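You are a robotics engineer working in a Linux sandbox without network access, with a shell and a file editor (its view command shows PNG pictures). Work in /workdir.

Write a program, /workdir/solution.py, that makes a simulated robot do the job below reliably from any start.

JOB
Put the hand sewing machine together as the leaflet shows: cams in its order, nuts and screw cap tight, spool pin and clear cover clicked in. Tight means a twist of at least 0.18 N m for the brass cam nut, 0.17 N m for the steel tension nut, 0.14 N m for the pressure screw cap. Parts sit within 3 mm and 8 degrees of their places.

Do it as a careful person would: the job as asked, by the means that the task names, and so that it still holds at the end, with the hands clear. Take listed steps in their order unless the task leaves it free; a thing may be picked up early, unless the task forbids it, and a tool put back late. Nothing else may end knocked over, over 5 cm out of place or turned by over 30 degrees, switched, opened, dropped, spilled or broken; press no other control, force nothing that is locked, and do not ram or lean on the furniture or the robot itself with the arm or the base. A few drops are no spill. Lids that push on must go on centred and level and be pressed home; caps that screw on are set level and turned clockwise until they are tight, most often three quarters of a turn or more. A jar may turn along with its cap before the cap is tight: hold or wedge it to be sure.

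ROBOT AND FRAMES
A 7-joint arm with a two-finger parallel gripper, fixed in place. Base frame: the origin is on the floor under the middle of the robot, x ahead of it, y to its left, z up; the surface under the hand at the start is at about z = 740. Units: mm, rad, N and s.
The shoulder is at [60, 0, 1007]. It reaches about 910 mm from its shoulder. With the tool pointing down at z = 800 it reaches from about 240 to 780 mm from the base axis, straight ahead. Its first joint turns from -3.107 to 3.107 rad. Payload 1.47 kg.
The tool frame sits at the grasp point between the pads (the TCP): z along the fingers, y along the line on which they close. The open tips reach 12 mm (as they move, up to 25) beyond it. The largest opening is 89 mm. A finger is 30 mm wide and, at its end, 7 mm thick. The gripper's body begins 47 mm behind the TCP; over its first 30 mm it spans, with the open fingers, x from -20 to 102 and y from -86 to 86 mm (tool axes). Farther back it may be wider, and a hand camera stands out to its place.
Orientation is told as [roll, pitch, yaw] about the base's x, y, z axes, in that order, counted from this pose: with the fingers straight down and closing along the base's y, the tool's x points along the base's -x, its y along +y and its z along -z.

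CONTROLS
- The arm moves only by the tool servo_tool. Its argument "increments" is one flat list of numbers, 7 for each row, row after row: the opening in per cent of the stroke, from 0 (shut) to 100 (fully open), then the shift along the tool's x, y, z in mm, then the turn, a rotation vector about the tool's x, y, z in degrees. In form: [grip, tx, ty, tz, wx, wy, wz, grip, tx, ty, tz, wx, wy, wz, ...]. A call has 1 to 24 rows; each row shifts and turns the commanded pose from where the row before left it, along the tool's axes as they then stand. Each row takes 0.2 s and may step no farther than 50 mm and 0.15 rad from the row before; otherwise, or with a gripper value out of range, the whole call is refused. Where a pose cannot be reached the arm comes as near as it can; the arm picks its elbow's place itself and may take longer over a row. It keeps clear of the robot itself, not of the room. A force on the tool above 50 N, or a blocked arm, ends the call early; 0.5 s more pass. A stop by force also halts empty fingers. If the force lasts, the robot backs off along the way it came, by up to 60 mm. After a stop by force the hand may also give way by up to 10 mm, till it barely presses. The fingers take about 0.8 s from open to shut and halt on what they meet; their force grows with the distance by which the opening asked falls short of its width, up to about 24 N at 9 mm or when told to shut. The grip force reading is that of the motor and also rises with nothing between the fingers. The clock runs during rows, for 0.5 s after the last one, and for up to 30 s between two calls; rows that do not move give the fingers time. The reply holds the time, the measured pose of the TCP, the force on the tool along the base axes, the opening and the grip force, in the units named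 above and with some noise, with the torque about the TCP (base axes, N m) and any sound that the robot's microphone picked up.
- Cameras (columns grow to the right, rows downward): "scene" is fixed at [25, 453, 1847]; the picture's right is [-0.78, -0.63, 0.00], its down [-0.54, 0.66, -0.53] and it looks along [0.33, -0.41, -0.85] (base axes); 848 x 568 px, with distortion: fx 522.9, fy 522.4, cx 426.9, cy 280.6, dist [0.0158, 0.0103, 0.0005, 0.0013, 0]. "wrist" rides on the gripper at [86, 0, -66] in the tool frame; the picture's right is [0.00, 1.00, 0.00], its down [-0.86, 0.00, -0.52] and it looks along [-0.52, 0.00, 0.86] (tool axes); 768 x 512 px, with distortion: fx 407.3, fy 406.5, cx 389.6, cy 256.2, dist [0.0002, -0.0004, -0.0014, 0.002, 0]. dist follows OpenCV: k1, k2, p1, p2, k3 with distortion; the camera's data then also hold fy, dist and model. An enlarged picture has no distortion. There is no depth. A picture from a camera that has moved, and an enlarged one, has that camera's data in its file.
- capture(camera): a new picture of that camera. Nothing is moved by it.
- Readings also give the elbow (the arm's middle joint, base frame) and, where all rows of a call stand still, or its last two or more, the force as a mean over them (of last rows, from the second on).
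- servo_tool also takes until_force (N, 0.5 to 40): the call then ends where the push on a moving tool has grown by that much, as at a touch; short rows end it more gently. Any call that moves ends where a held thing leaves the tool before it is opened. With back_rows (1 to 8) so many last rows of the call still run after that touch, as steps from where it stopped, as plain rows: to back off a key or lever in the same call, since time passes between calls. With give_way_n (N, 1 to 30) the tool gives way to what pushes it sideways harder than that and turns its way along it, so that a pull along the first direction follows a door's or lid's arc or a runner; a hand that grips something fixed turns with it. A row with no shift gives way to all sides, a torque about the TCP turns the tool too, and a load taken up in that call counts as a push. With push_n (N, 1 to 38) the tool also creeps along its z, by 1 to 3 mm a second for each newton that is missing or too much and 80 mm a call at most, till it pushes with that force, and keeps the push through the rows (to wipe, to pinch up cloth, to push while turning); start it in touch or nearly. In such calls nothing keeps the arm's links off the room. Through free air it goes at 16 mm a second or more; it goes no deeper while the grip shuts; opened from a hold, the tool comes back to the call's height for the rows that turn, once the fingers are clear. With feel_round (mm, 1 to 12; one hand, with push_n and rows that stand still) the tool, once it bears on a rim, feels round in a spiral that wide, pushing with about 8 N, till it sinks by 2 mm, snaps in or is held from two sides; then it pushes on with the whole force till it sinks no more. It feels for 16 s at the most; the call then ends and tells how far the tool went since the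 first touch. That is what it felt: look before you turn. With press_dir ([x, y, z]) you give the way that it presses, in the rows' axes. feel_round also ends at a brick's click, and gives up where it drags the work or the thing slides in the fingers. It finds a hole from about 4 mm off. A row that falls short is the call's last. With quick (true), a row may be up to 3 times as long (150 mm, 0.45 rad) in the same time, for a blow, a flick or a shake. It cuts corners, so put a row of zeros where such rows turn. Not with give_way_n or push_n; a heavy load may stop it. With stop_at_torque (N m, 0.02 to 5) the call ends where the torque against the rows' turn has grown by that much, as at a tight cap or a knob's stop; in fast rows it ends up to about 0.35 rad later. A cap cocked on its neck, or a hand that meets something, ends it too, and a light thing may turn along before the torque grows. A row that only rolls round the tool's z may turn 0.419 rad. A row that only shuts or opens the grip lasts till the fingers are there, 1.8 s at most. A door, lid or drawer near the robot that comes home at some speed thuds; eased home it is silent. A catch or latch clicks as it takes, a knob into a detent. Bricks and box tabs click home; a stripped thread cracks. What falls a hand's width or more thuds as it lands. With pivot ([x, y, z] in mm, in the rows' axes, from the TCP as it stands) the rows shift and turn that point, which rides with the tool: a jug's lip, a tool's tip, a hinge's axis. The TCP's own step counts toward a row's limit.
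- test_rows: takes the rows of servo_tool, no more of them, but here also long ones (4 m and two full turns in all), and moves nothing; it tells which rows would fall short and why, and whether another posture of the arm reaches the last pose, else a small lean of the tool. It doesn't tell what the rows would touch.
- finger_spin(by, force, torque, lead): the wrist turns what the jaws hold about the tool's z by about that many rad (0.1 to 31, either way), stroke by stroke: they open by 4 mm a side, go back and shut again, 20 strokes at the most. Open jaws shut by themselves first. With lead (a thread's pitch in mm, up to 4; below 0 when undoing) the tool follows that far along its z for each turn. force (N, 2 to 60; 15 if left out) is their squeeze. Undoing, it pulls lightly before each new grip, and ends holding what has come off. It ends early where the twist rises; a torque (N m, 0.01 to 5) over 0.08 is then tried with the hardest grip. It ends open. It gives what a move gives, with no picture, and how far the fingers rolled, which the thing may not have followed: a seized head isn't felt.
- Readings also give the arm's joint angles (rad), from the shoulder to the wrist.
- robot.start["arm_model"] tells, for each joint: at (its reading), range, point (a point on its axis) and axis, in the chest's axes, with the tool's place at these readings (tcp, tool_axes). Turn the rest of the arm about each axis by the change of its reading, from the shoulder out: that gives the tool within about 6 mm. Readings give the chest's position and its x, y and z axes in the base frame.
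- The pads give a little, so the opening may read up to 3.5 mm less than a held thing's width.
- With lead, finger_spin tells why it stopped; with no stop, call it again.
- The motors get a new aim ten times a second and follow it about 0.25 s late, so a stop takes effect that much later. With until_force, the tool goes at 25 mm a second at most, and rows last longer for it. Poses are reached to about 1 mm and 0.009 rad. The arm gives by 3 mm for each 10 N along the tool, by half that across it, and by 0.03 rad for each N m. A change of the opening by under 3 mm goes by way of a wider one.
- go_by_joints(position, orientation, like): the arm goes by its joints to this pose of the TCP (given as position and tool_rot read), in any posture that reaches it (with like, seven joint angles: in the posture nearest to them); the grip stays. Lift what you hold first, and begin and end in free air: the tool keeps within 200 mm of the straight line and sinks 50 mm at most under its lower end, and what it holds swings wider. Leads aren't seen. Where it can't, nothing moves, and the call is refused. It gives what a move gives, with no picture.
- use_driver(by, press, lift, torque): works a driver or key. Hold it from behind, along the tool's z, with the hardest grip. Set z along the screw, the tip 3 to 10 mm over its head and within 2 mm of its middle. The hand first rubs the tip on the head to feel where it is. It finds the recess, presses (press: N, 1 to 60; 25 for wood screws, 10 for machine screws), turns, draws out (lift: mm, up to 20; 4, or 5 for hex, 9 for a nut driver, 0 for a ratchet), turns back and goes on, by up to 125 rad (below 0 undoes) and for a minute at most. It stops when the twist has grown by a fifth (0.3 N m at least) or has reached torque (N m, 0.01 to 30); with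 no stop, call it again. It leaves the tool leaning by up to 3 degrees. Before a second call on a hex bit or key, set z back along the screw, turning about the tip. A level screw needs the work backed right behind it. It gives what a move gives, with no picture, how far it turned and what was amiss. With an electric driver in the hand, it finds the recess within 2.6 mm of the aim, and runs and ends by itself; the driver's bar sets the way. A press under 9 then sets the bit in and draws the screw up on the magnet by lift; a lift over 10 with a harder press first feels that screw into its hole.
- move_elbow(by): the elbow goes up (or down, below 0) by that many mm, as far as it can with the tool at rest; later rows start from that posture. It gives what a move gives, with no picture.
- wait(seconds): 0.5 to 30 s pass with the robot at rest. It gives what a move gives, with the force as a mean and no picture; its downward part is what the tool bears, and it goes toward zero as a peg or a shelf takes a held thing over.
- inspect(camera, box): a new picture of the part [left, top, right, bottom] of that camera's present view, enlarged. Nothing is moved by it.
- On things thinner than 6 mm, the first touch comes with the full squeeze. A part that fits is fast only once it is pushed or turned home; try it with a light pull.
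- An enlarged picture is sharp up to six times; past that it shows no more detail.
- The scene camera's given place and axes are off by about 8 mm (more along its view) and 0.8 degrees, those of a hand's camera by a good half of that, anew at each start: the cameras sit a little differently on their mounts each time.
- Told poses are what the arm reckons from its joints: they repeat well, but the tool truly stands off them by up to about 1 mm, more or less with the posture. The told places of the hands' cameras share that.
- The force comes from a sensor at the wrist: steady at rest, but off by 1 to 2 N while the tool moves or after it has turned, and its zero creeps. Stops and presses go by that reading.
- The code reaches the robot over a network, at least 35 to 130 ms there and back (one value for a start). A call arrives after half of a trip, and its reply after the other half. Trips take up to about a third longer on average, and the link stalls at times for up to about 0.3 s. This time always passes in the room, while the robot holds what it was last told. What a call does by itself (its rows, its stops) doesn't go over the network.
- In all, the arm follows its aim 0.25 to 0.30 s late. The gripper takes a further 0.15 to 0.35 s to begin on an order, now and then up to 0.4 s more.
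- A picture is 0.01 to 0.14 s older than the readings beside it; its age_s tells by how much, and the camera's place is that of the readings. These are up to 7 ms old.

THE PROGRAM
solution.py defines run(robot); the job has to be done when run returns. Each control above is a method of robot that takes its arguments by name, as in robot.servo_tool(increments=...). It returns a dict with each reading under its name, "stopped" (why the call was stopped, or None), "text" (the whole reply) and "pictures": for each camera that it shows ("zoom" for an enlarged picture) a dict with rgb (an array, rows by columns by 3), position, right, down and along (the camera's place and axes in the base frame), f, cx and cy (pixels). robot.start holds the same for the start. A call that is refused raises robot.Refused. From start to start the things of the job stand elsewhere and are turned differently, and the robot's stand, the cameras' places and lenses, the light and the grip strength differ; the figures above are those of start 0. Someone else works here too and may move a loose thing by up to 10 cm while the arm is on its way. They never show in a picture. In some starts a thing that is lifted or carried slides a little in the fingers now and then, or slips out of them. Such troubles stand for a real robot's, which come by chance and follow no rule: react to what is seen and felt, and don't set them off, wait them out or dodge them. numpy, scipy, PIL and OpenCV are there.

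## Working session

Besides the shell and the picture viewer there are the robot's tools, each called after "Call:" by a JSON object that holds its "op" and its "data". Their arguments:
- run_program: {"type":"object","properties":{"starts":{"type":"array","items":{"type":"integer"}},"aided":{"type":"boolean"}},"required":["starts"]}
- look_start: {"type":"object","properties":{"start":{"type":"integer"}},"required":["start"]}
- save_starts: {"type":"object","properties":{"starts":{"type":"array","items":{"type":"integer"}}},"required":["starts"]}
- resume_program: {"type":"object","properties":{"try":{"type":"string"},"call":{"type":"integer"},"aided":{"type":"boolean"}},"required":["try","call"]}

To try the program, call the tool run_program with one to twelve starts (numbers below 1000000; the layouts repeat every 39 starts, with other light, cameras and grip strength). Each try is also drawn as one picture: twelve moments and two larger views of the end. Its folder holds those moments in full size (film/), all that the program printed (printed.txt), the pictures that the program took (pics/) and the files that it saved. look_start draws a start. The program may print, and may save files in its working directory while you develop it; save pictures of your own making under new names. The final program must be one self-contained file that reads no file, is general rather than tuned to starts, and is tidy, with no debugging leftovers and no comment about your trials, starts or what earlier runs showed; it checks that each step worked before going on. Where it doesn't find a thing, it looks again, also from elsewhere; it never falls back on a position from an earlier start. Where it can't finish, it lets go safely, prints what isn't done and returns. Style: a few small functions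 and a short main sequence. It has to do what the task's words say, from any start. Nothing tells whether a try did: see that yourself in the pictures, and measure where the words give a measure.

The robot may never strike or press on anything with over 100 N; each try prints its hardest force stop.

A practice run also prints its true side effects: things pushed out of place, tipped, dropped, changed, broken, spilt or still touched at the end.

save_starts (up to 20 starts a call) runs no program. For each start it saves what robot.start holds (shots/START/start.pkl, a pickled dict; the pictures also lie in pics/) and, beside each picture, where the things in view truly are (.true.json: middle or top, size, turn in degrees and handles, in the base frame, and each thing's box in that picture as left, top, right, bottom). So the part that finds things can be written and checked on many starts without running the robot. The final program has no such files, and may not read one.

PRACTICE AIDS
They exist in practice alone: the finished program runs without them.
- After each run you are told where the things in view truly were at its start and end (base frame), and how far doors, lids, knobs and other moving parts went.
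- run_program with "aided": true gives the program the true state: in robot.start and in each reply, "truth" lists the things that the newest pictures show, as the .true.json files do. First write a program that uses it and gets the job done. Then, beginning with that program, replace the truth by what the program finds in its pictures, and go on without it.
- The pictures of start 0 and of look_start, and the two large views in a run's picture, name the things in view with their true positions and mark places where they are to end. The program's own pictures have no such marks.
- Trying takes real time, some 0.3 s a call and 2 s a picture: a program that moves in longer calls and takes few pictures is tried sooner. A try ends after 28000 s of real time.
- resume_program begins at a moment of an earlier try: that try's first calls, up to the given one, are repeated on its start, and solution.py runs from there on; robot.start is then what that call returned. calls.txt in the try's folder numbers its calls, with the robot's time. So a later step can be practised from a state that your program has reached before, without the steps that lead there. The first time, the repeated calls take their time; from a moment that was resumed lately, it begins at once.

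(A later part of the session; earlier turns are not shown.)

Call:
{"op": "run_program", "data": {"starts": [23,27,28,29,30,31,32,33], "aided": true}}

```text
start 23: the program ran to its end; ended at 1082 s after 706 calls; force stops 0; side effects: none; picture: runs/036_start23/film.png
truly, at the start (base frame, mm): bobbin case middle [309.0, 254.0, 756.0], turned -55.0 degrees; orange bobbin middle [251.0, 4.0, 746.0], turned 138.0 degrees; bobbin cover plate middle [697.0, 56.0, 749.0], turned -39.0 degrees; blue stitch cam middle [396.0, 331.0, 753.0], turned -78.0 degrees; yellow stitch cam middle [312.0, 432.0, 744.0], turned 157.0 degrees; red stitch cam middle [226.0, 185.0, 744.0], turned 26.0 degrees; white stitch cam middle [433.0, 413.0, 744.0], turned -7.0 degrees; green stitch cam middle [334.0, 318.0, 753.0], turned -78.0 degrees; tension disc middle [277.0, -348.0, 758.0], turned -90.0 degrees; tension disc middle [341.0, -348.0, 758.0], turned -90.0 degrees; spring cup middle [251.0, 399.0, 748.0], turned -105.0 degrees; red spool felt middle [405.0, -348.0, 758.0], turned -90.0 degrees; teal thread spool middle [531.0, -387.0, 777.0], turned -93.0 degrees; wooden crank handle middle [277.0, -432.0, 761.0], turned 86.0 degrees; brass cam nut middle [526.0, -318.0, 756.0], turned -76.0 degrees; clear cam cover middle [499.0, -510.0, 770.0], turned 152.0 degrees
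truly, at the end (base frame, mm): bobbin cover plate middle [431.0, 116.0, 803.0], turned 0.0 degrees; blue stitch cam middle [435.0, -137.0, 969.0], turned 180.0 degrees; yellow stitch cam middle [435.0, -137.0, 977.0], turned 90.0 degrees; red stitch cam middle [435.0, -137.0, 985.0], turned -1.0 degrees; white stitch cam middle [435.0, -137.0, 993.0], turned -90.0 degrees; green stitch cam middle [435.0, -137.0, 1001.0], turned 180.0 degrees; tension disc middle [435.0, -8.0, 972.0], turned -35.0 degrees; tension disc middle [435.0, -8.0, 967.0], turned -36.0 degrees; spring cup middle [435.0, -8.0, 983.0], turned -165.0 degrees; red spool felt middle [435.0, -70.0, 967.0], turned -89.0 degrees; teal thread spool middle [435.0, -70.0, 998.0], turned -63.0 degrees; wooden crank handle middle [377.0, -238.0, 879.0], turned 0.0 degrees; brass cam nut middle [435.0, -137.0, 1011.0], turned -28.0 degrees; clear cam cover middle [435.0, -137.0, 996.0], turned -178.0 degrees; steel tension nut middle [435.0, -8.0, 997.0], turned -146.0 degrees; pressure screw cap middle [435.0, 52.0, 977.0], turned -112.0 degrees
trying again: the bobbin is not in the fingers
the machine is put together

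start 27: the program ran to its end; ended at 997 s after 633 calls; force stops 0; side effects: none; picture: runs/036_start27/film.png
truly, at the start (base frame, mm): bobbin case middle [398.0, 433.0, 747.0], turned 124.0 degrees; orange bobbin middle [290.0, 266.0, 755.0], turned 153.0 degrees; bobbin cover plate middle [469.0, 248.0, 758.0], turned -90.0 degrees; blue stitch cam middle [364.0, 312.0, 753.0], turned -72.0 degrees; yellow stitch cam middle [533.0, 332.0, 753.0], turned -90.0 degrees; red stitch cam middle [243.0, 23.0, 744.0], turned -21.0 degrees; white stitch cam middle [469.0, 332.0, 753.0], turned -90.0 degrees; green stitch cam middle [249.0, 404.0, 744.0], turned -142.0 degrees; tension disc middle [279.0, -372.0, 758.0], turned -89.0 degrees; tension disc middle [343.0, -371.0, 758.0], turned -89.0 degrees; spring cup middle [296.0, 323.0, 757.0], turned -77.0 degrees; red spool felt middle [407.0, -369.0, 758.0], turned -89.0 degrees; teal thread spool middle [540.0, -392.0, 777.0], turned 95.0 degrees; wooden crank handle middle [281.0, -456.0, 761.0], turned 91.0 degrees; brass cam nut middle [577.0, -195.0, 747.0], turned -53.0 degrees; clear cam cover middle [493.0, -463.0, 779.0], turned 95.0 degrees
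truly, at the end (base frame, mm): bobbin cover plate middle [431.0, 116.0, 803.0], turned -90.0 degrees; blue stitch cam middle [435.0, -137.0, 969.0], turned 180.0 degrees; yellow stitch cam middle [435.0, -137.0, 977.0], turned -89.0 degrees; red stitch cam middle [435.0, -137.0, 985.0], turned -90.0 degrees; white stitch cam middle [435.0, -137.0, 993.0], turned 180.0 degrees; green stitch cam middle [435.0, -137.0, 1001.0], turned 89.0 degrees; tension disc middle [435.0, -8.0, 972.0], turned -35.0 degrees; spring cup middle [435.0, -8.0, 983.0], turned -127.0 degrees; red spool felt middle [435.0, -70.0, 967.0], turned -87.0 degrees; teal thread spool middle [435.0, -70.0, 998.0], turned 125.0 degrees; wooden crank handle middle [377.0, -238.0, 879.0], turned 180.0 degrees; brass cam nut middle [435.0, -137.0, 1011.0], turned -88.0 degrees; clear cam cover middle [435.0, -137.0, 996.0], turned 114.0 degrees; steel tension nut middle [435.0, -8.0, 997.0], turned 129.0 degrees; pressure screw cap middle [435.0, 52.0, 977.0], turned -179.0 degrees; hand sewing machine middle [435.0, -50.0, 878.0], turned -90.0 degrees
the machine is put together

start 28: the program ran to its end; ended at 1081 s after 677 calls; force stops 0; side effects: none; picture: runs/036_start28/film.png
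truly, at the start (base frame, mm): bobbin case middle [310.0, 522.0, 747.0], turned 142.0 degrees; orange bobbin middle [284.0, 215.0, 746.0], turned 34.0 degrees; bobbin cover plate middle [448.0, 341.0, 758.0], turned 103.0 degrees; blue stitch cam middle [455.0, 432.0, 753.0], turned -90.0 degrees; yellow stitch cam middle [644.0, 218.0, 744.0], turned -125.0 degrees; red stitch cam middle [340.0, 337.0, 753.0], turned -102.0 degrees; white stitch cam middle [519.0, 432.0, 753.0], turned -90.0 degrees; green stitch cam middle [391.0, 432.0, 753.0], turned -90.0 degrees; tension disc middle [327.0, -248.0, 758.0], turned -90.0 degrees; tension disc middle [391.0, -248.0, 758.0], turned -90.0 degrees; spring cup middle [366.0, 535.0, 748.0], turned -55.0 degrees; red spool felt middle [455.0, -248.0, 758.0], turned -90.0 degrees; teal thread spool middle [551.0, -245.0, 777.0], turned -49.0 degrees; wooden crank handle middle [327.0, -332.0, 761.0], turned 91.0 degrees; brass cam nut middle [604.0, -428.0, 747.0], turned -81.0 degrees; clear cam cover middle [455.0, -332.0, 779.0], turned -90.0 degrees
truly, at the end (base frame, mm): bobbin cover plate middle [481.0, 216.0, 803.0], turned 90.0 degrees; blue stitch cam middle [485.0, -37.0, 969.0], turned 180.0 degrees; yellow stitch cam middle [485.0, -37.0, 977.0], turned 180.0 degrees; red stitch cam middle [485.0, -37.0, 985.0], turned 180.0 degrees; white stitch cam middle [485.0, -37.0, 993.0], turned 180.0 degrees; green stitch cam middle [485.0, -37.0, 1001.0], turned 180.0 degrees; tension disc middle [485.0, 92.0, 972.0], turned -39.0 degrees; tension disc middle [485.0, 92.0, 967.0], turned -37.0 degrees; spring cup middle [486.0, 92.0, 983.0], turned -106.0 degrees; red spool felt middle [485.0, 30.0,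 967.0], turned -9.0 degrees; teal thread spool middle [485.0, 30.0, 998.0], turned -19.0 degrees; wooden crank handle middle [427.0, -138.0, 879.0], turned 0.0 degrees; brass cam nut middle [485.0, -37.0, 1011.0], turned -57.0 degrees; clear cam cover middle [485.0, -37.0, 996.0], turned -50.0 degrees; steel tension nut middle [485.0, 92.0, 997.0], turned -74.0 degrees; pressure screw cap middle [485.0, 152.0, 977.0], turned 114.0 degrees
trying again: the brass cam nut is not in the fingers
the machine is put together

start 29: the program ran to its end; ended at 2732 s after 1637 calls; force stops 0; side effects: none; picture: runs/036_start29/film.png
truly, at the start (base frame, mm): bobbin case middle [270.0, 309.0, 747.0], turned -18.0 degrees; orange bobbin middle [450.0, 349.0, 746.0], turned 59.0 degrees; bobbin cover plate middle [519.0, 198.0, 758.0], turned -90.0 degrees; blue stitch cam middle [375.0, 380.0, 744.0], turned 67.0 degrees; yellow stitch cam middle [583.0, 282.0, 753.0], turned -90.0 degrees; red stitch cam middle [424.0, 284.0, 753.0], turned 172.0 degrees; white stitch cam middle [656.0, 70.0, 744.0], turned 129.0 degrees; green stitch cam middle [404.0, 198.0, 753.0], turned -34.0 degrees; tension disc middle [327.0, -398.0, 758.0], turned -90.0 degrees; tension disc middle [391.0, -398.0, 758.0], turned -90.0 degrees; spring cup middle [348.0, 197.0, 757.0], turned 179.0 degrees; red spool felt middle [455.0, -398.0, 758.0], turned -90.0 degrees; teal thread spool middle [563.0, -591.0, 768.0], turned -122.0 degrees; wooden crank handle middle [327.0, -482.0, 761.0], turned 90.0 degrees; brass cam nut middle [546.0, -389.0, 755.0], turned 114.0 degrees; clear cam cover middle [455.0, -482.0, 779.0], turned -90.0 degrees
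truly, at the end (base frame, mm): bobbin cover plate middle [481.0, 66.0, 803.0], turned -90.0 degrees; blue stitch cam middle [485.0, -187.0, 969.0], turned -90.0 degrees; yellow stitch cam middle [485.0, -187.0, 977.0], turned -91.0 degrees; red stitch cam middle [485.0, -187.0, 985.0], turned 90.0 degrees; white stitch cam middle [485.0, -187.0, 993.0], turned 90.0 degrees; green stitch cam middle [485.0, -187.0, 1001.0], turned -90.0 degrees; tension disc middle [485.0, -58.0, 972.0], turned -45.0 degrees; tension disc middle [485.0, -58.0, 967.0], turned -46.0 degrees; spring cup middle [485.0, -58.0, 983.0], turned 137.0 degrees; red spool felt middle [455.0, -398.0, 758.0], turned -90.0 degrees; teal thread spool middle [563.0, -591.0, 768.0], turned -122.0 degrees; wooden crank handle middle [327.0, -482.0, 761.0], turned 141.0 degrees; brass cam nut middle [485.0, -187.0, 1011.0], turned 106.0 degrees; clear cam cover middle [485.0, -187.0, 996.0], turned -60.0 degrees; steel tension nut middle [485.0, -58.0, 997.0], turned 139.0 degrees; pressure screw cap middle [485.0, 2.0, 977.0], turned -96.0 degrees
trying again: the blue cam is not in the fingers
trying again: the spool pin is not in the fingers
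trying again: the spool pin is not where it was seen
trying again: the spool pin is not where it was seen
trying again: the spool pin is not where it was seen
trying again: the spool pin is not in the fingers
trying again: the spool pin is not where it was seen
trying again: the spool pin is not in the fingers
trying again: the spool pin is not where it was seen
trying again: the spool pin is not where it was seen
not fitted: spool pin, spool felt, thread spool, crank handle

start 30: the program ran to its end; ended at 1030 s after 632 calls; force stops 0; side effects: none; picture: runs/036_start30/film.png
truly, at the start (base frame, mm): bobbin case middle [412.0, 479.0, 747.0], turned 26.0 degrees; orange bobbin middle [327.0, 471.0, 746.0], turned 15.0 degrees; bobbin cover plate middle [500.0, 302.0, 758.0], turned -83.0 degrees; blue stitch cam middle [467.0, 402.0, 753.0], turned -15.0 degrees; yellow stitch cam middle [633.0, 382.0, 753.0], turned -90.0 degrees; red stitch cam middle [401.0, 305.0, 753.0], turned -157.0 degrees; white stitch cam middle [534.0, 490.0, 744.0], turned 88.0 degrees; green stitch cam middle [798.0, 122.0, 744.0], turned 140.0 degrees; tension disc middle [370.0, -306.0, 758.0], turned -92.0 degrees; tension disc middle [434.0, -308.0, 758.0], turned -92.0 degrees; spring cup middle [377.0, -30.0, 748.0], turned 152.0 degrees; red spool felt middle [498.0, -309.0, 758.0], turned -92.0 degrees; teal thread spool middle [627.0, -328.0, 777.0], turned 1.0 degrees; wooden crank handle middle [368.0, -390.0, 761.0], turned 91.0 degrees; brass cam nut middle [562.0, -311.0, 755.0], turned -92.0 degrees; clear cam cover middle [496.0, -393.0, 779.0], turned -92.0 degrees
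truly, at the end (base frame, mm): bobbin cover plate middle [531.0, 166.0, 803.0], turned -90.0 degrees; blue stitch cam middle [535.0, -87.0, 969.0], turned 180.0 degrees; yellow stitch cam middle [535.0, -87.0, 977.0], turned -90.0 degrees; red stitch cam middle [535.0, -87.0, 985.0], turned 180.0 degrees; white stitch cam middle [535.0, -87.0, 993.0], turned 0.0 degrees; green stitch cam middle [535.0, -87.0, 1001.0], turned 90.0 degrees; tension disc middle [535.0, 42.0, 972.0], turned -40.0 degrees; tension disc middle [535.0, 42.0, 967.0], turned -40.0 degrees; spring cup middle [534.0, 42.0, 983.0], turned 172.0 degrees; red spool felt middle [535.0, -20.0, 967.0], turned -101.0 degrees; teal thread spool middle [535.0, -20.0, 998.0], turned 32.0 degrees; wooden crank handle middle [477.0, -188.0, 879.0], turned 180.0 degrees; brass cam nut middle [535.0, -87.0, 1011.0], turned -95.0 degrees; clear cam cover middle [535.0, -87.0, 996.0], turned -61.0 degrees; steel tension nut middle [535.0, 42.0, 997.0], turned 99.0 degrees; pressure screw cap middle [535.0, 102.0, 977.0], turned -175.0 degrees
the machine is put together

start 31: the program ran to its end; ended at 950 s after 620 calls; force stops 0; side effects: none; picture: runs/036_start31/film.png
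truly, at the start (base frame, mm): bobbin case middle [350.0, 406.0, 756.0], turned 114.0 degrees; orange bobbin middle [341.0, 343.0, 755.0], turned -122.0 degrees; bobbin cover plate middle [469.0, 298.0, 758.0], turned -90.0 degrees; blue stitch cam middle [685.0, 141.0, 744.0], turned 59.0 degrees; yellow stitch cam middle [533.0, 382.0, 753.0], turned -90.0 degrees; red stitch cam middle [289.0, 292.0, 753.0], turned 12.0 degrees; white stitch cam middle [424.0, 369.0, 753.0], turned 31.0 degrees; green stitch cam middle [365.0, 483.0, 744.0], turned -63.0 degrees; tension disc middle [277.0, -298.0, 758.0], turned -90.0 degrees; tension disc middle [341.0, -298.0, 758.0], turned -90.0 degrees; spring cup middle [238.0, 215.0, 748.0], turned 61.0 degrees; red spool felt middle [405.0, -298.0, 758.0], turned -90.0 degrees; teal thread spool middle [484.0, -327.0, 777.0], turned -15.0 degrees; wooden crank handle middle [277.0, -382.0, 761.0], turned 91.0 degrees; brass cam nut middle [242.0, -17.0, 747.0], turned 72.0 degrees; clear cam cover middle [405.0, -382.0, 779.0], turned -90.0 degrees
truly, at the end (base frame, mm): bobbin cover plate middle [431.0, 166.0, 803.0], turned -90.0 degrees; blue stitch cam middle [435.0, -87.0, 969.0], turned 89.0 degrees; yellow stitch cam middle [435.0, -87.0, 977.0], turned -90.0 degrees; red stitch cam middle [435.0, -87.0, 985.0], turned -90.0 degrees; white stitch cam middle [435.0, -87.0, 993.0], turned 0.0 degrees; green stitch cam middle [435.0, -87.0, 1001.0], turned -90.0 degrees; tension disc middle [435.0, 42.0, 967.0], turned -26.0 degrees; tension disc middle [435.0, 42.0, 972.0], turned -26.0 degrees; spring cup middle [435.0, 42.0, 983.0], turned 21.0 degrees; red spool felt middle [435.0, -21.0, 967.0], turned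 -100.0 degrees; teal thread spool middle [436.0, -21.0, 998.0], turned 26.0 degrees; wooden crank handle middle [377.0, -188.0, 879.0], turned 179.0 degrees; brass cam nut middle [435.0, -87.0, 1011.0], turned 75.0 degrees; clear cam cover middle [435.0, -87.0, 996.0], turned -50.0 degrees; steel tension nut middle [435.0, 42.0, 997.0], turned -130.0 degrees; pressure screw cap middle [435.0, 102.0, 977.0], turned -100.0 degrees
the machine is put together

start 32: the program ran to its end; ended at 2801 s after 1641 calls; force stops 0; side effects: none; picture: runs/036_start32/film.png
truly, at the start (base frame, mm): bobbin case middle [321.0, 367.0, 747.0], turned 127.0 degrees; orange bobbin middle [738.0, 298.0, 746.0], turned 11.0 degrees; bobbin cover plate middle [702.0, 199.0, 749.0], turned -76.0 degrees; blue stitch cam middle [330.0, 241.0, 744.0], turned -39.0 degrees; yellow stitch cam middle [633.0, 432.0, 753.0], turned -90.0 degrees; red stitch cam middle [448.0, 532.0, 744.0], turned 132.0 degrees; white stitch cam middle [479.0, 440.0, 753.0], turned 81.0 degrees; green stitch cam middle [369.0, 535.0, 744.0], turned -80.0 degrees; tension disc middle [377.0, -248.0, 758.0], turned -90.0 degrees; tension disc middle [441.0, -248.0, 758.0], turned -90.0 degrees; spring cup middle [502.0, 333.0, 757.0], turned 75.0 degrees; red spool felt middle [505.0, -248.0, 758.0], turned -90.0 degrees; teal thread spool middle [599.0, -346.0, 777.0], turned 95.0 degrees; wooden crank handle middle [377.0, -332.0, 761.0], turned 90.0 degrees; brass cam nut middle [621.0, -292.0, 755.0], turned 158.0 degrees; clear cam cover middle [621.0, -422.0, 770.0], turned -138.0 degrees
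truly, at the end (base frame, mm): bobbin cover plate middle [531.0, 216.0, 803.0], turned -90.0 degrees; blue stitch cam middle [535.0, -37.0, 969.0], turned -90.0 degrees; yellow stitch cam middle [535.0, -37.0, 977.0], turned -90.0 degrees; red stitch cam middle [535.0, -37.0, 985.0], turned 90.0 degrees; white stitch cam middle [535.0, -37.0, 993.0], turned 0.0 degrees; green stitch cam middle [535.0, -37.0, 1001.0], turned -90.0 degrees; tension disc middle [536.0, 92.0, 972.0], turned -39.0 degrees; tension disc middle [535.0, 92.0, 967.0], turned -53.0 degrees; spring cup middle [535.0, 92.0, 983.0], turned 45.0 degrees; red spool felt middle [480.0, -153.0, 795.0], turned -129.0 degrees; teal thread spool middle [451.0, -270.0, 762.0], turned 1.0 degrees; wooden crank handle middle [331.0, -144.0, 772.0], turned -6.0 degrees; brass cam nut middle [535.0, -37.0, 1011.0], turned -168.0 degrees; clear cam cover middle [535.0, -37.0, 996.0], turned -102.0 degrees; steel tension nut middle [535.0, 92.0, 997.0], turned 103.0 degrees; pressure screw cap middle [535.0, 152.0, 977.0], turned -100.0 degrees
trying again: the green cam is not in the fingers
trying again: the green cam is not in the fingers
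trying again: the spool pin is not in the fingers
trying again: the spool pin is not where it was seen
trying again: the spool pin is not where it was seen
trying again: the spool pin is not in the fingers
trying again: the spool pin is not in the fingers
trying again: the spool pin is not in the fingers
trying again: the way to the spool pin is blocked
not fitted: spool pin, spool felt, thread spool, crank handle

start 33: the program ran to its end; ended at 976 s after 556 calls; force stops 0; side effects: none; picture: runs/036_start33/film.png
truly, at the start (base frame, mm): bobbin case middle [273.0, 465.0, 747.0], turned 24.0 degrees; orange bobbin middle [595.0, 145.0, 746.0], turned -38.0 degrees; bobbin cover plate middle [469.0, 298.0, 758.0], turned -90.0 degrees; blue stitch cam middle [236.0, 229.0, 744.0], turned -70.0 degrees; yellow stitch cam middle [533.0, 382.0, 753.0], turned -90.0 degrees; red stitch cam middle [424.0, 460.0, 744.0], turned -114.0 degrees; white stitch cam middle [355.0, 474.0, 744.0], turned 102.0 degrees; green stitch cam middle [357.0, 385.0, 753.0], turned 94.0 degrees; tension disc middle [261.0, -295.0, 758.0], turned -88.0 degrees; tension disc middle [324.0, -293.0, 758.0], turned -88.0 degrees; spring cup middle [379.0, 324.0, 757.0], turned -67.0 degrees; red spool felt middle [388.0, -290.0, 758.0], turned -88.0 degrees; teal thread spool middle [484.0, -317.0, 777.0], turned -117.0 degrees; wooden crank handle middle [263.0, -379.0, 761.0], turned 93.0 degrees; brass cam nut middle [517.0, -490.0, 747.0], turned 143.0 degrees; clear cam cover middle [391.0, -374.0, 779.0], turned -88.0 degrees
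truly, at the end (base frame, mm): bobbin cover plate middle [431.0, 167.0, 803.0], turned -90.0 degrees; tension disc middle [261.0, -295.0, 758.0], turned -88.0 degrees; tension disc middle [324.0, -293.0, 758.0], turned -88.0 degrees; spring cup middle [379.0, 324.0, 757.0], turned -67.0 degrees; red spool felt middle [388.0, -290.0, 758.0], turned -88.0 degrees; teal thread spool middle [484.0, -317.0, 777.0], turned -117.0 degrees; wooden crank handle middle [263.0, -379.0, 761.0], turned 93.0 degrees; brass cam nut middle [551.0, 300.0, 755.0], turned -78.0 degrees; clear cam cover middle [391.0, -374.0, 779.0], turned -88.0 degrees; steel tension nut middle [654.0, -137.0, 747.0], turned -6.0 degrees; pressure screw cap middle [409.0, 403.0, 761.0], turned 43.0 degrees; spool pin middle [519.0, -370.0, 790.0], turned -88.0 degrees; hand sewing machine middle [435.0, 0.0, 878.0], turned -90.0 degrees; cam board middle [405.0, 340.0, 746.0], turned -90.0 degrees
trying again: the brass cam nut is not in the fingers
trying again: the brass cam nut is not in the fingers
trying again: the brass cam nut could not be carried there
trying again: the brass cam nut could not be carried there
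trying again: the brass cam nut could not be carried there
trying again: the brass cam nut could not be carried there
trying again: the brass cam nut could not be carried there
trying again: the brass cam nut could not be carried there
trying again: the brass cam nut could not be carried there
not fitted: brass cam nut, clear cover, tension disc, tension disc, spring cup, screw cap, steel tension nut, spool pin, spool felt, thread spool, crank handle
```

```bash
cd /workdir; f=runs/036_start33/log.txt; n=$(grep -n "STEP brass" $f | cut -d: -f1); tail -n +$n $f | grep -v "wait 0" | grep -n -E "STEP|PLAN|ROUTE|FAILED|SCRUT|CHANGES|LOC|stopped|astray|REFUSED|reach" | cut -c1-260 | head -70
```

```text
1: 381.0 #247 === STEP brass cam nut real 587
2: 381.0 #247 PLAN brass cam nut [523.3  82.1   0. ] zaxis 1.0 h -0.05 lean -0.00 -> h 0.05 lean -0.00 foot [ 0.  0. 28.] cpu 0.7
7: 390.0 #252 LOC 44 sight brass cam nut d [-0.1  0.4  0. ] rot [-0.  0.  0.] sup 0.82 truth-fit [ 0.3 -0.6  0.7] tilt 0 cpu 0.1
11: 397.1 #255 ROUTE top 337 len 628 cpu 0.9
12: 400.4 #256    . servo 21  [ 471.7 -350.9  883. ] F [ 1.  -0.5  1.7] Tz -0.01 w 0.0 23.2 j [-0.8  0.3  0.1  1.9 -0.   0.9 -0.1] | heard: thud / stopped in row 10: the held thing left the tool
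13: 400.4 #256 FAILED the brass cam nut is not in the fingers
19: 409.4 #263 LOC 45 look_on_post brass cam nut d [  0.6   0.1 -10.8] rot [-0.  0. -0.] sup 0.12 truth-fit [ 390.2   78.2 -253.5] tilt 0 cpu 0.1
21: 412.4 #266 LOC 46 examine brass cam nut d [-4.1 10.  -0. ] rot [-0. -0.  0.] sup 0.78 truth-fit [0.4 1.4 0.7] tilt 0 cpu 0.1
22: 412.4 #266 PLAN brass cam nut [512.9  77.9   0. ] zaxis 1.0 h -0.06 lean -0.00 -> h 0.05 lean -0.00 foot [ 0.  0. 28.] cpu 0.6
26: 419.4 #270 LOC 47 sight brass cam nut d [0.  1.3 0. ] rot [-0. -0.  0.] sup 0.79 truth-fit [0.4 0.1 0.7] tilt 0 cpu 0.1
30: 425.8 #273 ROUTE top 337 len 613 cpu 0.9
31: 428.7 #274    . servo 21  [ 497.2 -416.5  881.5] F [-1.3 -1.  -0.7] Tz 0.0 w 0.0 21.1 j [-0.8  0.5  0.   1.6 -0.   1.   0. ] | stopped in row 7: the held thing left the tool
32: 428.7 #274 FAILED the brass cam nut is not in the fingers
35: 431.1 #276      astray [2.7 0.2 1.8] deg 0.5
39: 438.1 #281 LOC 48 look_on_post brass cam nut d [  0.7  -0.2 -10.9] rot [0. 0. 0.] sup 0.15 truth-fit [ 368.2  134.4 -254.4] tilt 180 cpu 0.1
41: 440.9 #284 LOC 49 examine brass cam nut d [0. 0. 0.] rot [0. 0. 0.] sup 0.00 truth-fit [56.4 22.1 -0.3] tilt 180 cpu 0.1
56: 475.0 #318 CHANGES [[490.0, 131.0, 0.0], [-266.0, 47.0, 9.0], [220.0, -49.0, 0.0], [-348.0, -88.0, 9.0], [-47.0, -229.0, 0.0]]
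60: 485.0 #327 SCRUT 50 brass cam nut [6 9 8] [489.5 133.3   6.5] slope 180 sup 0.95 [([489.0, 134.0, 6.0], 180)] cpu 3.4
61: 485.0 #327 PLAN brass cam nut [489.5 133.3  13. ] zaxis -1.0 None cpu 0.0
62: 485.0 #327 PLAN brass cam nut [489.5 133.3  13. ] zaxis -1.0 h -2.41 lean -0.00 -> h -2.24 lean -0.00 foot [-0.   0.  13.6] cpu 1.2
63: 485.0 #327 PLAN brass cam nut [-298.   31.    9.] zaxis 1.0 h 0.00 lean -0.00 -> h 0.05 lean -0.00 foot [ 0.  0. 28.] cpu 0.2
64: 485.0 #327 PLAN brass cam nut [ 32. 171.   0.] zaxis 1.0 h 0.00 lean -0.00 -> h 0.05 lean -0.00 foot [ 0.  0. 28.] cpu 0.2
65: 485.0 #327 PLAN brass cam nut [ 532. -149.    0.] zaxis 1.0 h 0.00 lean -0.00 -> h 0.05 lean -0.00 foot [ 0.  0. 28.] cpu 0.2
66: 485.0 #327 PLAN brass cam nut [-328. -119.    9.] zaxis 1.0 h 0.00 lean -0.00 -> h 0.05 lean -0.00 foot [ 0.  0. 28.] cpu 0.2
67: 485.0 #327 PLAN brass cam nut [-293.    35.1   22.6] zaxis 0.0 h -1.60 lean -0.59 -> h 0.05 lean 0.98 foot [10.2  0.  26.1] cpu 1.6
68: 485.0 #327 PLAN brass cam nut [489.5 133.3  13. ] zaxis -1.0 h -1.88 lean 0.79 -> h 1.61 lean -0.79 foot [ 5.7  0.  16.7] cpu 1.4
74: 502.3 #333 LOC 51 sight brass cam nut d [ 1.2 -0.2  0. ] rot [-0. -0. -0.] sup 0.64 truth-fit [-0.3  0.3 -0.3] tilt 180 cpu 0.1
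78: 509.0 #336 ROUTE top 131 len 951 cpu 1.9
81: 523.8 #339    . servo 10  [495.6 298.8 833.5] F [-0.1 -0.1 -0.3] Tz -0.04 w 27.6 27.6 j [-0.7  1.2  1.3  1.9 -0.5  0.9 -1.4] | the forearm leant on something, up to 24 N / stopped in row 7: the arm was blocked (forearm on something outside)
82: 523.8 #339 FAILED the brass cam nut could not be carried there
83: 523.8 #339 ROUTE top 235 len 947 cpu 1.8
87: 540.2 #343 LOC 52 feel_hold brass cam nut d [ 0.3  0.  -0.2] rot [-0.  -5.6 -0. ] sup 0.77 truth-fit [-1.3 -0.2 -0.1] tilt 180 cpu 0.1
90: 544.5 #346    . servo 6 {'until_force': 3} [ 562.2 -460.1  772.2] F [0.5 0.1 0.1] Tz 0.0 w 27.6 28.2 j [-1.4  1.1  0.7  1.3  0.3  0.8  1.3] | stopped in row 6: touch
101: 559.7 #358 LOC 53 look_on_post brass cam nut d [  0.7  -0.1 -11.3] rot [ 0.  0. -0.] sup 0.16 truth-fit [ 367.1  136.4 -254. ] tilt 180 cpu 0.1
103: 562.6 #361 LOC 54 examine brass cam nut d [ 1.2  0.8 -0. ] rot [ 0. -0.  0.] sup 0.86 truth-fit [ 0.6  0.5 -0.3] tilt 180 cpu 0.1
104: 562.6 #361 PLAN brass cam nut [488.9 135.7  13. ] zaxis -1.0 None cpu 0.0
105: 562.6 #361 PLAN brass cam nut [488.9 135.7  13. ] zaxis -1.0 h -2.41 lean 0.00 -> h -2.41 lean 0.00 foot [-0.   0.  13.6] cpu 1.4
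106: 562.6 #361 PLAN brass cam nut [-298.   31.    9.] zaxis 1.0 h 0.00 lean -0.00 -> h 0.05 lean -0.00 foot [ 0.  0. 28.] cpu 0.1
107: 562.6 #361 PLAN brass cam nut [ 32. 171.   0.] zaxis 1.0 h 0.00 lean -0.00 -> h 0.05 lean -0.00 foot [ 0.  0. 28.] cpu 0.2
108: 562.6 #361 PLAN brass cam nut [ 532. -149.    0.] zaxis 1.0 h 0.00 lean -0.00 -> h 0.05 lean -0.00 foot [ 0.  0. 28.] cpu 0.1
109: 562.6 #361 PLAN brass cam nut [-328. -119.    9.] zaxis 1.0 h 0.00 lean -0.00 -> h 0.05 lean -0.00 foot [ 0.  0. 28.] cpu 0.1
110: 562.6 #361 PLAN brass cam nut [-293.    35.1   22.6] zaxis 0.0 h -1.60 lean -0.59 -> h 0.05 lean 0.98 foot [10.2  0.  26.1] cpu 1.6
111: 562.6 #361 PLAN brass cam nut [488.9 135.7  13. ] zaxis -1.0 h -1.88 lean 0.79 -> h 1.61 lean -0.79 foot [ 5.7  0.  16.7] cpu 1.4
118: 577.0 #368 LOC 55 sight brass cam nut d [1.2 0.4 0. ] rot [-0. -0. -0.] sup 0.64 truth-fit [-0.6  0.1 -0.3] tilt 180 cpu 0.1
122: 583.5 #371 ROUTE top 146 len 956 cpu 1.8
125: 598.9 #374    . servo 10  [495.2 298.5 833.6] F [-0.1  0.3 -0.8] Tz -0.03 w 27.6 28.1 j [-0.7  1.2  1.3  1.9 -0.5  0.9 -1.4] | the forearm leant on something, up to 23 N / stopped in row 8: the arm was blocked (forearm on something outside)
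126: 598.9 #374 FAILED the brass cam nut could not be carried there
127: 598.9 #374 ROUTE top 235 len 946 cpu 1.8
131: 613.8 #378 LOC 56 feel_hold brass cam nut d [0.2 0.1 0.5] rot [ 0.  -0.1  0. ] sup 0.91 truth-fit [ 0.4 -0.1 -1. ] tilt 180 cpu 0.1
134: 617.6 #381    . servo 6 {'until_force': 3} [ 565.7 -458.4  768.8] F [ 0.  -0.2  0.3] Tz 0.0 w 27.6 27.6 j [-1.4  1.1  0.7  1.3  0.3  0.8  1.4] | stopped in row 6: touch
140: 624.6 #386      astray [ 2.1  0.6 -0.3] deg 0.3
142: 626.0 #387      astray [ 2.1  0.4 -0.3] deg 0.2
147: 632.8 #393 LOC 57 look_on_post brass cam nut d [  0.7   0.  -10.9] rot [-0.  0. -0.] sup 0.15 truth-fit [ 367.2  136.2 -254.4] tilt 180 cpu 0.1
149: 635.6 #396 LOC 58 examine brass cam nut d [-1.  -0.5 -0. ] rot [ 0. -0.  0.] sup 0.87 truth-fit [ 0.4  0.6 -0.3] tilt 180 cpu 0.1
150: 635.6 #396 PLAN brass cam nut [489.  135.8  13. ] zaxis -1.0 None cpu 0.0
151: 635.6 #396 PLAN brass cam nut [489.  135.8  13. ] zaxis -1.0 h -2.41 lean 0.00 -> h -2.41 lean 0.00 foot [-0.   0.  13.6] cpu 1.3
152: 635.6 #396 PLAN brass cam nut [-298.   31.    9.] zaxis 1.0 h 0.00 lean -0.00 -> h 0.05 lean -0.00 foot [ 0.  0. 28.] cpu 0.1
153: 635.6 #396 PLAN brass cam nut [ 32. 171.   0.] zaxis 1.0 h 0.00 lean -0.00 -> h 0.05 lean -0.00 foot [ 0.  0. 28.] cpu 0.2
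154: 635.6 #396 PLAN brass cam nut [ 532. -149.    0.] zaxis 1.0 h 0.00 lean -0.00 -> h 0.05 lean -0.00 foot [ 0.  0. 28.] cpu 0.1
155: 635.6 #396 PLAN brass cam nut [-328. -119.    9.] zaxis 1.0 h 0.00 lean -0.00 -> h 0.05 lean -0.00 foot [ 0.  0. 28.] cpu 0.1
156: 635.6 #396 PLAN brass cam nut [-293.    35.1   22.6] zaxis 0.0 h -1.60 lean -0.59 -> h 0.05 lean 0.98 foot [10.2  0.  26.1] cpu 1.5
157: 635.6 #396 PLAN brass cam nut [489.  135.8  13. ] zaxis -1.0 h -1.88 lean 0.79 -> h 1.61 lean -0.79 foot [ 5.7  0.  16.7] cpu 1.4
164: 650.4 #403 LOC 59 sight brass cam nut d [1.3 0.8 0. ] rot [-0. -0. -0.] sup 0.66 truth-fit [-0.8 -0.3 -0.3] tilt 180 cpu 0.1
168: 657.6 #406 ROUTE top 146 len 956 cpu 1.9
171: 673.1 #409    . servo 10  [496.9 290.4 843.6] F [-0.1  0.  -0.8] Tz -0.05 w 27.6 28.2 j [-0.8  1.2  1.3  1.9 -0.5  1.  -1.4] | the forearm leant on something, up to 48 N / hardest press of base, trunk or arm so far: 44 N / stopped in row 8: the arm was bl
172: 673.1 #409 FAILED the brass cam nut could not be carried there
173: 673.1 #409 ROUTE top 235 len 939 cpu 1.9
177: 688.5 #413 LOC 60 feel_hold brass cam nut d [0.4 0.  0.7] rot [ 0.   0.3 -0. ] sup 0.94 truth-fit [-0.2 -0.6 -0.9] tilt 180 cpu 0.1
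179: 691.4 #415    . servo 6 {'until_force': 3} [ 564.9 -458.2  768.6] F [ 0.  -0.6  0.6] Tz 0.03 w 27.6 28.1 j [-1.4  1.1  0.6  1.3  0.3  0.8  1.4] | hardest press of base, trunk or arm so far: 44 N / stopped in row 6: touch
190: 706.1 #427 LOC 61 look_on_post brass cam nut d [  0.6  -0.  -10.4] rot [-0.  0. -0.] sup 0.16 truth-fit [ 367.2  136.3 -255. ] tilt 180 cpu 0.1
```

```bash
cd /workdir; for s in 29 32; do echo == $s; f=runs/036_start$s/log.txt; n=$(grep -n "STEP spool pin" $f | cut -d: -f1); tail -n +$n $f | grep -v "wait 0" | grep -E "STEP|PLAN|ROUTE|FAILED|SCRUT|CHANGES|LOC|stopped|REFUSED|reach" | grep -v look_on_post | cut -c1-210 | head -48; done
```

```text
== 29
 981.8 #602 === STEP spool pin real 1850
 981.8 #602 PLAN spool pin [415.8  97.7  12.5] zaxis 1.0 h 0.05 lean -0.10 -> h -0.07 lean -0.10 foot [-5.8  0.  51.7] cpu 1.1
 989.4 #607 LOC 69 sight spool pin d [-0.1  0.4 -0. ] rot [-0.  0.  0.] sup 0.87  cpu 0.0
 996.5 #610 ROUTE top 309 len 669 cpu 0.6
1000.0 #611    . servo 24  [ 617.6 -286.8  900.2] F [0.4 1.5 0.1] Tz -0.02 w 0.0 22.6 j [-0.5  0.5  0.   1.6 -0.   1.   0.1] | stopped in row 12: the held thing left the tool
1000.0 #611 FAILED the spool pin is not in the fingers
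1012.1 #621 LOC 71 examine spool pin d [ 8.7  6.7 -0. ] rot [ 0. -0.  0.] sup 0.20  cpu 0.1
1050.4 #654 CHANGES [[246.0, 118.0, 0.0], [302.0, 107.0, 9.0], [-263.0, 50.0, 9.0], [-365.0, -3.0, 9.0], [-258.0, 18.0, 9.0]]
1065.0 #665 SCRUT 72 spool pin [1 0 8] [268.2 106.   36.3] slope 157 sup 0.60 [] cpu 12.8
1091.4 #676 SCRUT 73 spool pin [1 0 8] [271.2 108.   34.2] slope 128 sup 0.63 [] cpu 11.6
1116.6 #688 SCRUT 74 spool pin [3 0 5] [-219.9   26.9   12.9] slope 90 sup 0.24 [] cpu 11.2
1141.5 #700 SCRUT 75 spool pin [7 0 2] None None sup 0.00 [] cpu 12.2
1165.8 #711 SCRUT 76 spool pin [3 7 0] [-202.1  -12.     4. ] slope 90 sup 0.17 [] cpu 10.1
1179.3 #714 LOC 77 examine spool pin d [ 9.1 12.  -0. ] rot [ 0. -0.  0.] sup 0.20  cpu 0.1
1182.4 #717 LOC 78 examine spool pin d [ 8.9  6.5 -0. ] rot [ 0. -0.  0.] sup 0.21  cpu 0.0
1185.4 #720 LOC 79 examine spool pin d [ 3.2  4.5 -0. ] rot [ 0. -0.  0.] sup 0.34  cpu 0.0
1187.7 #723 LOC 80 examine spool pin d [ 9.2 10.6 -0. ] rot [-0. -0.  0.] sup 0.34  cpu 0.0
1190.4 #726 LOC 81 examine spool pin d [-0.6  5.8 -0. ] rot [-0. -0.  0.] sup 0.11  cpu 0.0
1194.8 #730 LOC 82 examine spool pin d [-12.1  -2.1  -0. ] rot [-0.  0.  0.] sup 0.07  cpu 0.0
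1194.8 #730 PLAN spool pin [240.9 104.8  57.8] zaxis -0.6 None cpu 0.0
1194.8 #730 PLAN spool pin [240.9 104.8  57.8] zaxis -0.6 h -0.88 lean -0.03 -> h -0.88 lean -0.03 foot [-45.6   0.  -15.7] cpu 0.1
1194.8 #730 PLAN spool pin [-298.  -39.    9.] zaxis 1.0 h 0.00 lean -0.00 -> h -0.60 lean -0.00 foot [ 0.  0. 52.] cpu 0.1
1194.8 #730 PLAN spool pin [-68. 171.   0.] zaxis 1.0 h 0.00 lean -0.00 -> h -0.60 lean -0.00 foot [ 0.  0. 52.] cpu 0.2
1194.8 #730 PLAN spool pin [ 222. -159.    0.] zaxis 1.0 h 0.00 lean -0.00 -> h -0.60 lean -0.00 foot [ 0.  0. 52.] cpu 0.2
1194.8 #730 PLAN spool pin [402. -89.   9.] zaxis 1.0 h 0.00 lean -0.00 -> h -0.60 lean -0.00 foot [ 0.  0. 52.] cpu 0.1
1194.8 #730 PLAN spool pin [-265.   -19.2   13. ] zaxis 0.0 h -1.62 lean -0.59 -> h 0.59 lean 0.98 foot [38.1 -0.  54.8] cpu 1.6
1194.8 #730 PLAN spool pin [240.9 104.8  57.8] zaxis -0.6 h -0.87 lean 0.27 -> h 1.54 lean -0.39 foot [-54.5   0.   -0.6] cpu 0.2
1204.7 #734 LOC 83 sight spool pin d [6.3 2.5 1.1] rot [ 0.8  1.4 -4.9] sup 0.25  cpu 0.1
1204.7 #734 FAILED the spool pin is not where it was seen
1219.4 #744 LOC 85 examine spool pin d [13.3 -3.6  0.4] rot [  0.9   1.1 -15.8] sup 0.33  cpu 0.1
1260.4 #778 CHANGES [[248.0, 116.0, 0.0], [302.0, 107.0, 9.0], [-264.0, 50.0, 9.0], [-365.0, -3.0, 9.0], [439.0, -56.0, 9.0]]
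1273.3 #788 SCRUT 86 spool pin [8 1 0] [269.5 107.5  37.7] slope 158 sup 0.59 [] cpu 10.8
1298.1 #800 SCRUT 87 spool pin [1 0 8] [261.7 107.4  41.7] slope 35 sup 0.55 [] cpu 10.8
1325.0 #813 SCRUT 88 spool pin [3 0 2] [-220.3   26.8   13. ] slope 90 sup 0.24 [] cpu 10.5
1348.3 #825 SCRUT 89 spool pin [7 0 2] None None sup 0.00 [] cpu 11.3
1370.4 #835 SCRUT 90 spool pin [6 9 8] None None sup 0.00 [] cpu 10.4
1384.2 #838 LOC 91 examine spool pin d [13.  -4.4  0.2] rot [  0.6   1.  -14.4] sup 0.37  cpu 0.2
1387.4 #841 LOC 92 examine spool pin d [ 9.1  9.5 -0. ] rot [ 0. -0.  0.] sup 0.21  cpu 0.1
1389.6 #844 LOC 93 examine spool pin d [ 8.7  9.2 -0. ] rot [ 0. -0.  0.] sup 0.21  cpu 0.1
1392.7 #847 LOC 94 examine spool pin d [ 3.9  4.7 -0. ] rot [0. 0. 0.] sup 0.35  cpu 0.1
1395.0 #850 LOC 95 examine spool pin d [ 8.9 10.3 -0. ] rot [-0. -0.  0.] sup 0.27  cpu 0.1
1397.6 #853 LOC 96 examine spool pin d [-0.9  9.7 -0. ] rot [-0. -0. -0.] sup 0.12  cpu 0.1
1402.8 #857 LOC 97 examine spool pin d [-11.8  -1.7  -0. ] rot [-0.  0.  0.] sup 0.06  cpu 0.1
1402.8 #857 PLAN spool pin [257.5  99.2  73.3] zaxis -0.9 None cpu 0.0
1402.8 #857 PLAN spool pin [257.5  99.2  73.3] zaxis -0.9 h -0.31 lean 0.00 -> h -0.31 lean 0.00 foot [-22.6   0.  -32.5] cpu 0.5
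1402.8 #857 PLAN spool pin [-298.  -39.    9.] zaxis 1.0 h 0.00 lean -0.00 -> h -0.60 lean -0.00 foot [ 0.  0. 52.] cpu 0.1
1402.8 #857 PLAN spool pin [-68. 171.   0.] zaxis 1.0 h 0.00 lean -0.00 -> h -0.60 lean -0.00 foot [ 0.  0. 52.] cpu 0.2
1402.8 #857 PLAN spool pin [ 222. -159.    0.] zaxis 1.0 h 0.00 lean -0.00 -> h -0.60 lean -0.00 foot [ 0.  0. 52.] cpu 0.2
== 32
1120.7 #673 === STEP spool pin real 2264
1120.7 #673 PLAN spool pin [415.3  97.5  12.5] zaxis 1.0 h 0.70 lean 0.00 -> h 0.11 lean -0.00 foot [ 0.  0. 52.] cpu 0.1
1128.4 #678 LOC 73 sight spool pin d [ 0.8 -0.3 -0. ] rot [ 0.  0. -0.] sup 0.76  cpu 0.0
1135.3 #681 ROUTE top 309 len 679 cpu 0.5
1139.3 #682    . servo 24  [674.7 -85.1 883.3] F [0.9 1.9 0.5] Tz 0.0 w 0.0 22.8 j [-0.2  0.6  0.   1.5 -0.   1.1 -0.3] | stopped in row 14: the held thing left the tool
1139.3 #682 FAILED the spool pin is not in the fingers
1152.0 #692 LOC 75 examine spool pin d [ 8.2 10.6 -0. ] rot [ 0. -0.  0.] sup 0.22  cpu 0.0
1194.0 #725 CHANGES [[232.0, 95.0, 0.0], [-368.0, -57.0, 9.0], [-272.0, 101.0, 9.0], [438.0, -229.0, 0.0], [-132.0, 173.0, 0.0]]
1203.6 #734 SCRUT 76 spool pin [6 8 9] [204.7 105.7   4. ] slope 90 sup 0.67 [] cpu 10.5
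1203.6 #734 PLAN spool pin [168.8 119.7   4. ] zaxis 0.0 h 1.44 lean -0.59 -> h 0.94 lean 0.98 foot [38.1 -0.  54.8] cpu 1.6
1224.2 #739 LOC 77 sight spool pin d [ 1.3 -1.8  0. ] rot [-0.   0.  -0.3] sup 0.66  cpu 0.1
1231.5 #742 ROUTE top 320 len 502 cpu 0.4
1241.9 #747    . servo 5 {'until_force': 6} [ 547.6   51.5 1025.8] F [ 0.4 -0.4  0.2] Tz -0.01 w 7.6 28.2 j [ 0.3  0.7  0.1  1.1 -0.7  2.2 -0.7] | stopped in row 5: touch
1260.6 #749    . servo 3 {'until_force': 6} [ 546.1   49.1 1021.2] F [-0.3 -0.5  0.9] Tz 0.04 w 7.6 28.0 j [ 0.3  0.7  0.1  1.1 -0.7  2.2 -0.7] | stopped in row 3: touch
1295.3 #765 LOC 80 examine spool pin d [-15.7   5.6   0. ] rot [ 0.  -0.  14.9] sup 0.06  cpu 0.1
1338.3 #799 CHANGES [[-368.0, -57.0, 9.0], [208.0, 71.0, 0.0], [162.0, 51.0, 60.0], [-270.0, 102.0, 9.0], [432.0, -229.0, 0.0]]
1353.9 #811 SCRUT 81 spool pin [2 0 3] [-349.1  -59.5   13. ] slope 90 sup 0.00 [] cpu 11.4
1376.7 #821 SCRUT 82 spool pin [4 2 6] [148.7  16.6  36.3] slope 161 sup 0.04 [] cpu 12.8
1403.9 #833 SCRUT 83 spool pin [4 6 2] [137.1  -1.8  96.4] slope 160 sup 0.05 [] cpu 14.1
1432.6 #845 SCRUT 84 spool pin [0 2 6] [-250.3  117.2   42.9] slope 32 sup 0.08 [] cpu 13.8
1458.6 #855 SCRUT 85 spool pin [9 1 7] [ 421.1 -190.5   13. ] slope 90 sup 0.47 [] cpu 11.9
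1473.4 #858 LOC 86 examine spool pin d [ 8.9  6.  -0. ] rot [ 0. -0.  0.] sup 0.20  cpu 0.1
1476.6 #861 LOC 87 examine spool pin d [ 4.2 11.7 -0. ] rot [-0. -0.  0.] sup 0.29  cpu 0.0
1480.7 #864 LOC 88 examine spool pin d [ 4.1 -9.6  0. ] rot [ 0. -0.  0.] sup 0.23  cpu 0.0
1484.8 #867 LOC 89 examine spool pin d [-9.2  9.  -0. ] rot [-0.  0.  0.] sup 0.17  cpu 0.1
1488.4 #870 LOC 90 examine spool pin d [13.7 -2.5 -0. ] rot [-0. -0.  0.] sup 0.06  cpu 0.0
1490.7 #873 LOC 91 examine spool pin d [0.4 1.  0. ] rot [-0.  0. -0.] sup 0.05  cpu 0.0
1493.8 #876 LOC 92 examine spool pin d [  2.1 -12.1   0. ] rot [-0. -0. -0.] sup 0.15  cpu 0.0
1493.8 #876 PLAN spool pin [ 382.6 -188.6   13. ] zaxis -0.0 h -0.71 lean 0.59 -> h -0.07 lean -0.98 foot [-38.1   0.   54.8] cpu 1.5
1504.1 #882 LOC 93 sight spool pin d [-5.5 -1.  -0. ] rot [ 0.  -0.   2.9] sup 0.31  cpu 0.1
1504.1 #882 FAILED the spool pin is not where it was seen
1519.1 #894 LOC 95 examine spool pin d [-4.7  3.3 -0. ] rot [ 0.  -0.   2.7] sup 0.53  cpu 0.1
1558.2 #927 CHANGES [[-368.0, -57.0, 9.0], [208.0, 71.0, 0.0], [162.0, 51.0, 60.0], [-270.0, 102.0, 9.0], [55.0, -10.0, 214.0]]
1574.5 #939 SCRUT 96 spool pin [2 0 3] [-350.1  -59.5   13. ] slope 90 sup 0.00 [] cpu 10.6
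1596.4 #949 SCRUT 97 spool pin [4 2 6] [151.7  29.7  37.3] slope 13 sup 0.01 [] cpu 10.8
1622.7 #961 SCRUT 98 spool pin [4 6 2] [137.4  40.6  92.1] slope 38 sup 0.02 [] cpu 11.2
1644.5 #971 SCRUT 99 spool pin [2 0 6] [-266.7   86.2   13. ] slope 90 sup 0.04 [] cpu 11.1
1668.8 #982 SCRUT 100 spool pin [0 4 1] [ 47.3  -3.1 252.5] slope 0 sup 0.35 [] cpu 11.0
1683.4 #985 LOC 101 examine spool pin d [ 8.  11.2 -0. ] rot [ 0. -0.  0.] sup 0.20  cpu 0.1
1686.7 #988 LOC 102 examine spool pin d [ 4.7 11.8 -0. ] rot [-0.  0.  0.] sup 0.29  cpu 0.0
1690.0 #991 LOC 103 examine spool pin d [10.4  0.6 -0. ] rot [-0.  0.  0.] sup 0.00  cpu 0.0
1693.3 #994 LOC 104 examine spool pin d [-9.  13.2 -0. ] rot [-0.  0.  0.] sup 0.26  cpu 0.1
1696.8 #997 LOC 105 examine spool pin d [14.  -2.1 -0. ] rot [-0. -0.  0.] sup 0.04  cpu 0.0
1699.2 #1000 LOC 106 examine spool pin d [ 1.2 -0.2 -0. ] rot [ 0.  0. -0.] sup 0.02  cpu 0.0
1702.3 #1003 LOC 107 examine spool pin d [ -1.4 -11.7   0. ] rot [-0.  0. -0.] sup 0.12  cpu 0.0
1702.3 #1003 PLAN spool pin [ 379.3 -193.3   13. ] zaxis -0.0 h -0.67 lean 0.59 -> h -0.07 lean -0.98 foot [-38.1   0.   54.8] cpu 1.6
1712.7 #1009 LOC 108 sight spool pin d [-0.8  2.4  0. ] rot [-0.  -0.   0.4] sup 0.29  cpu 0.1
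1712.7 #1009 FAILED the spool pin is not where it was seen
```

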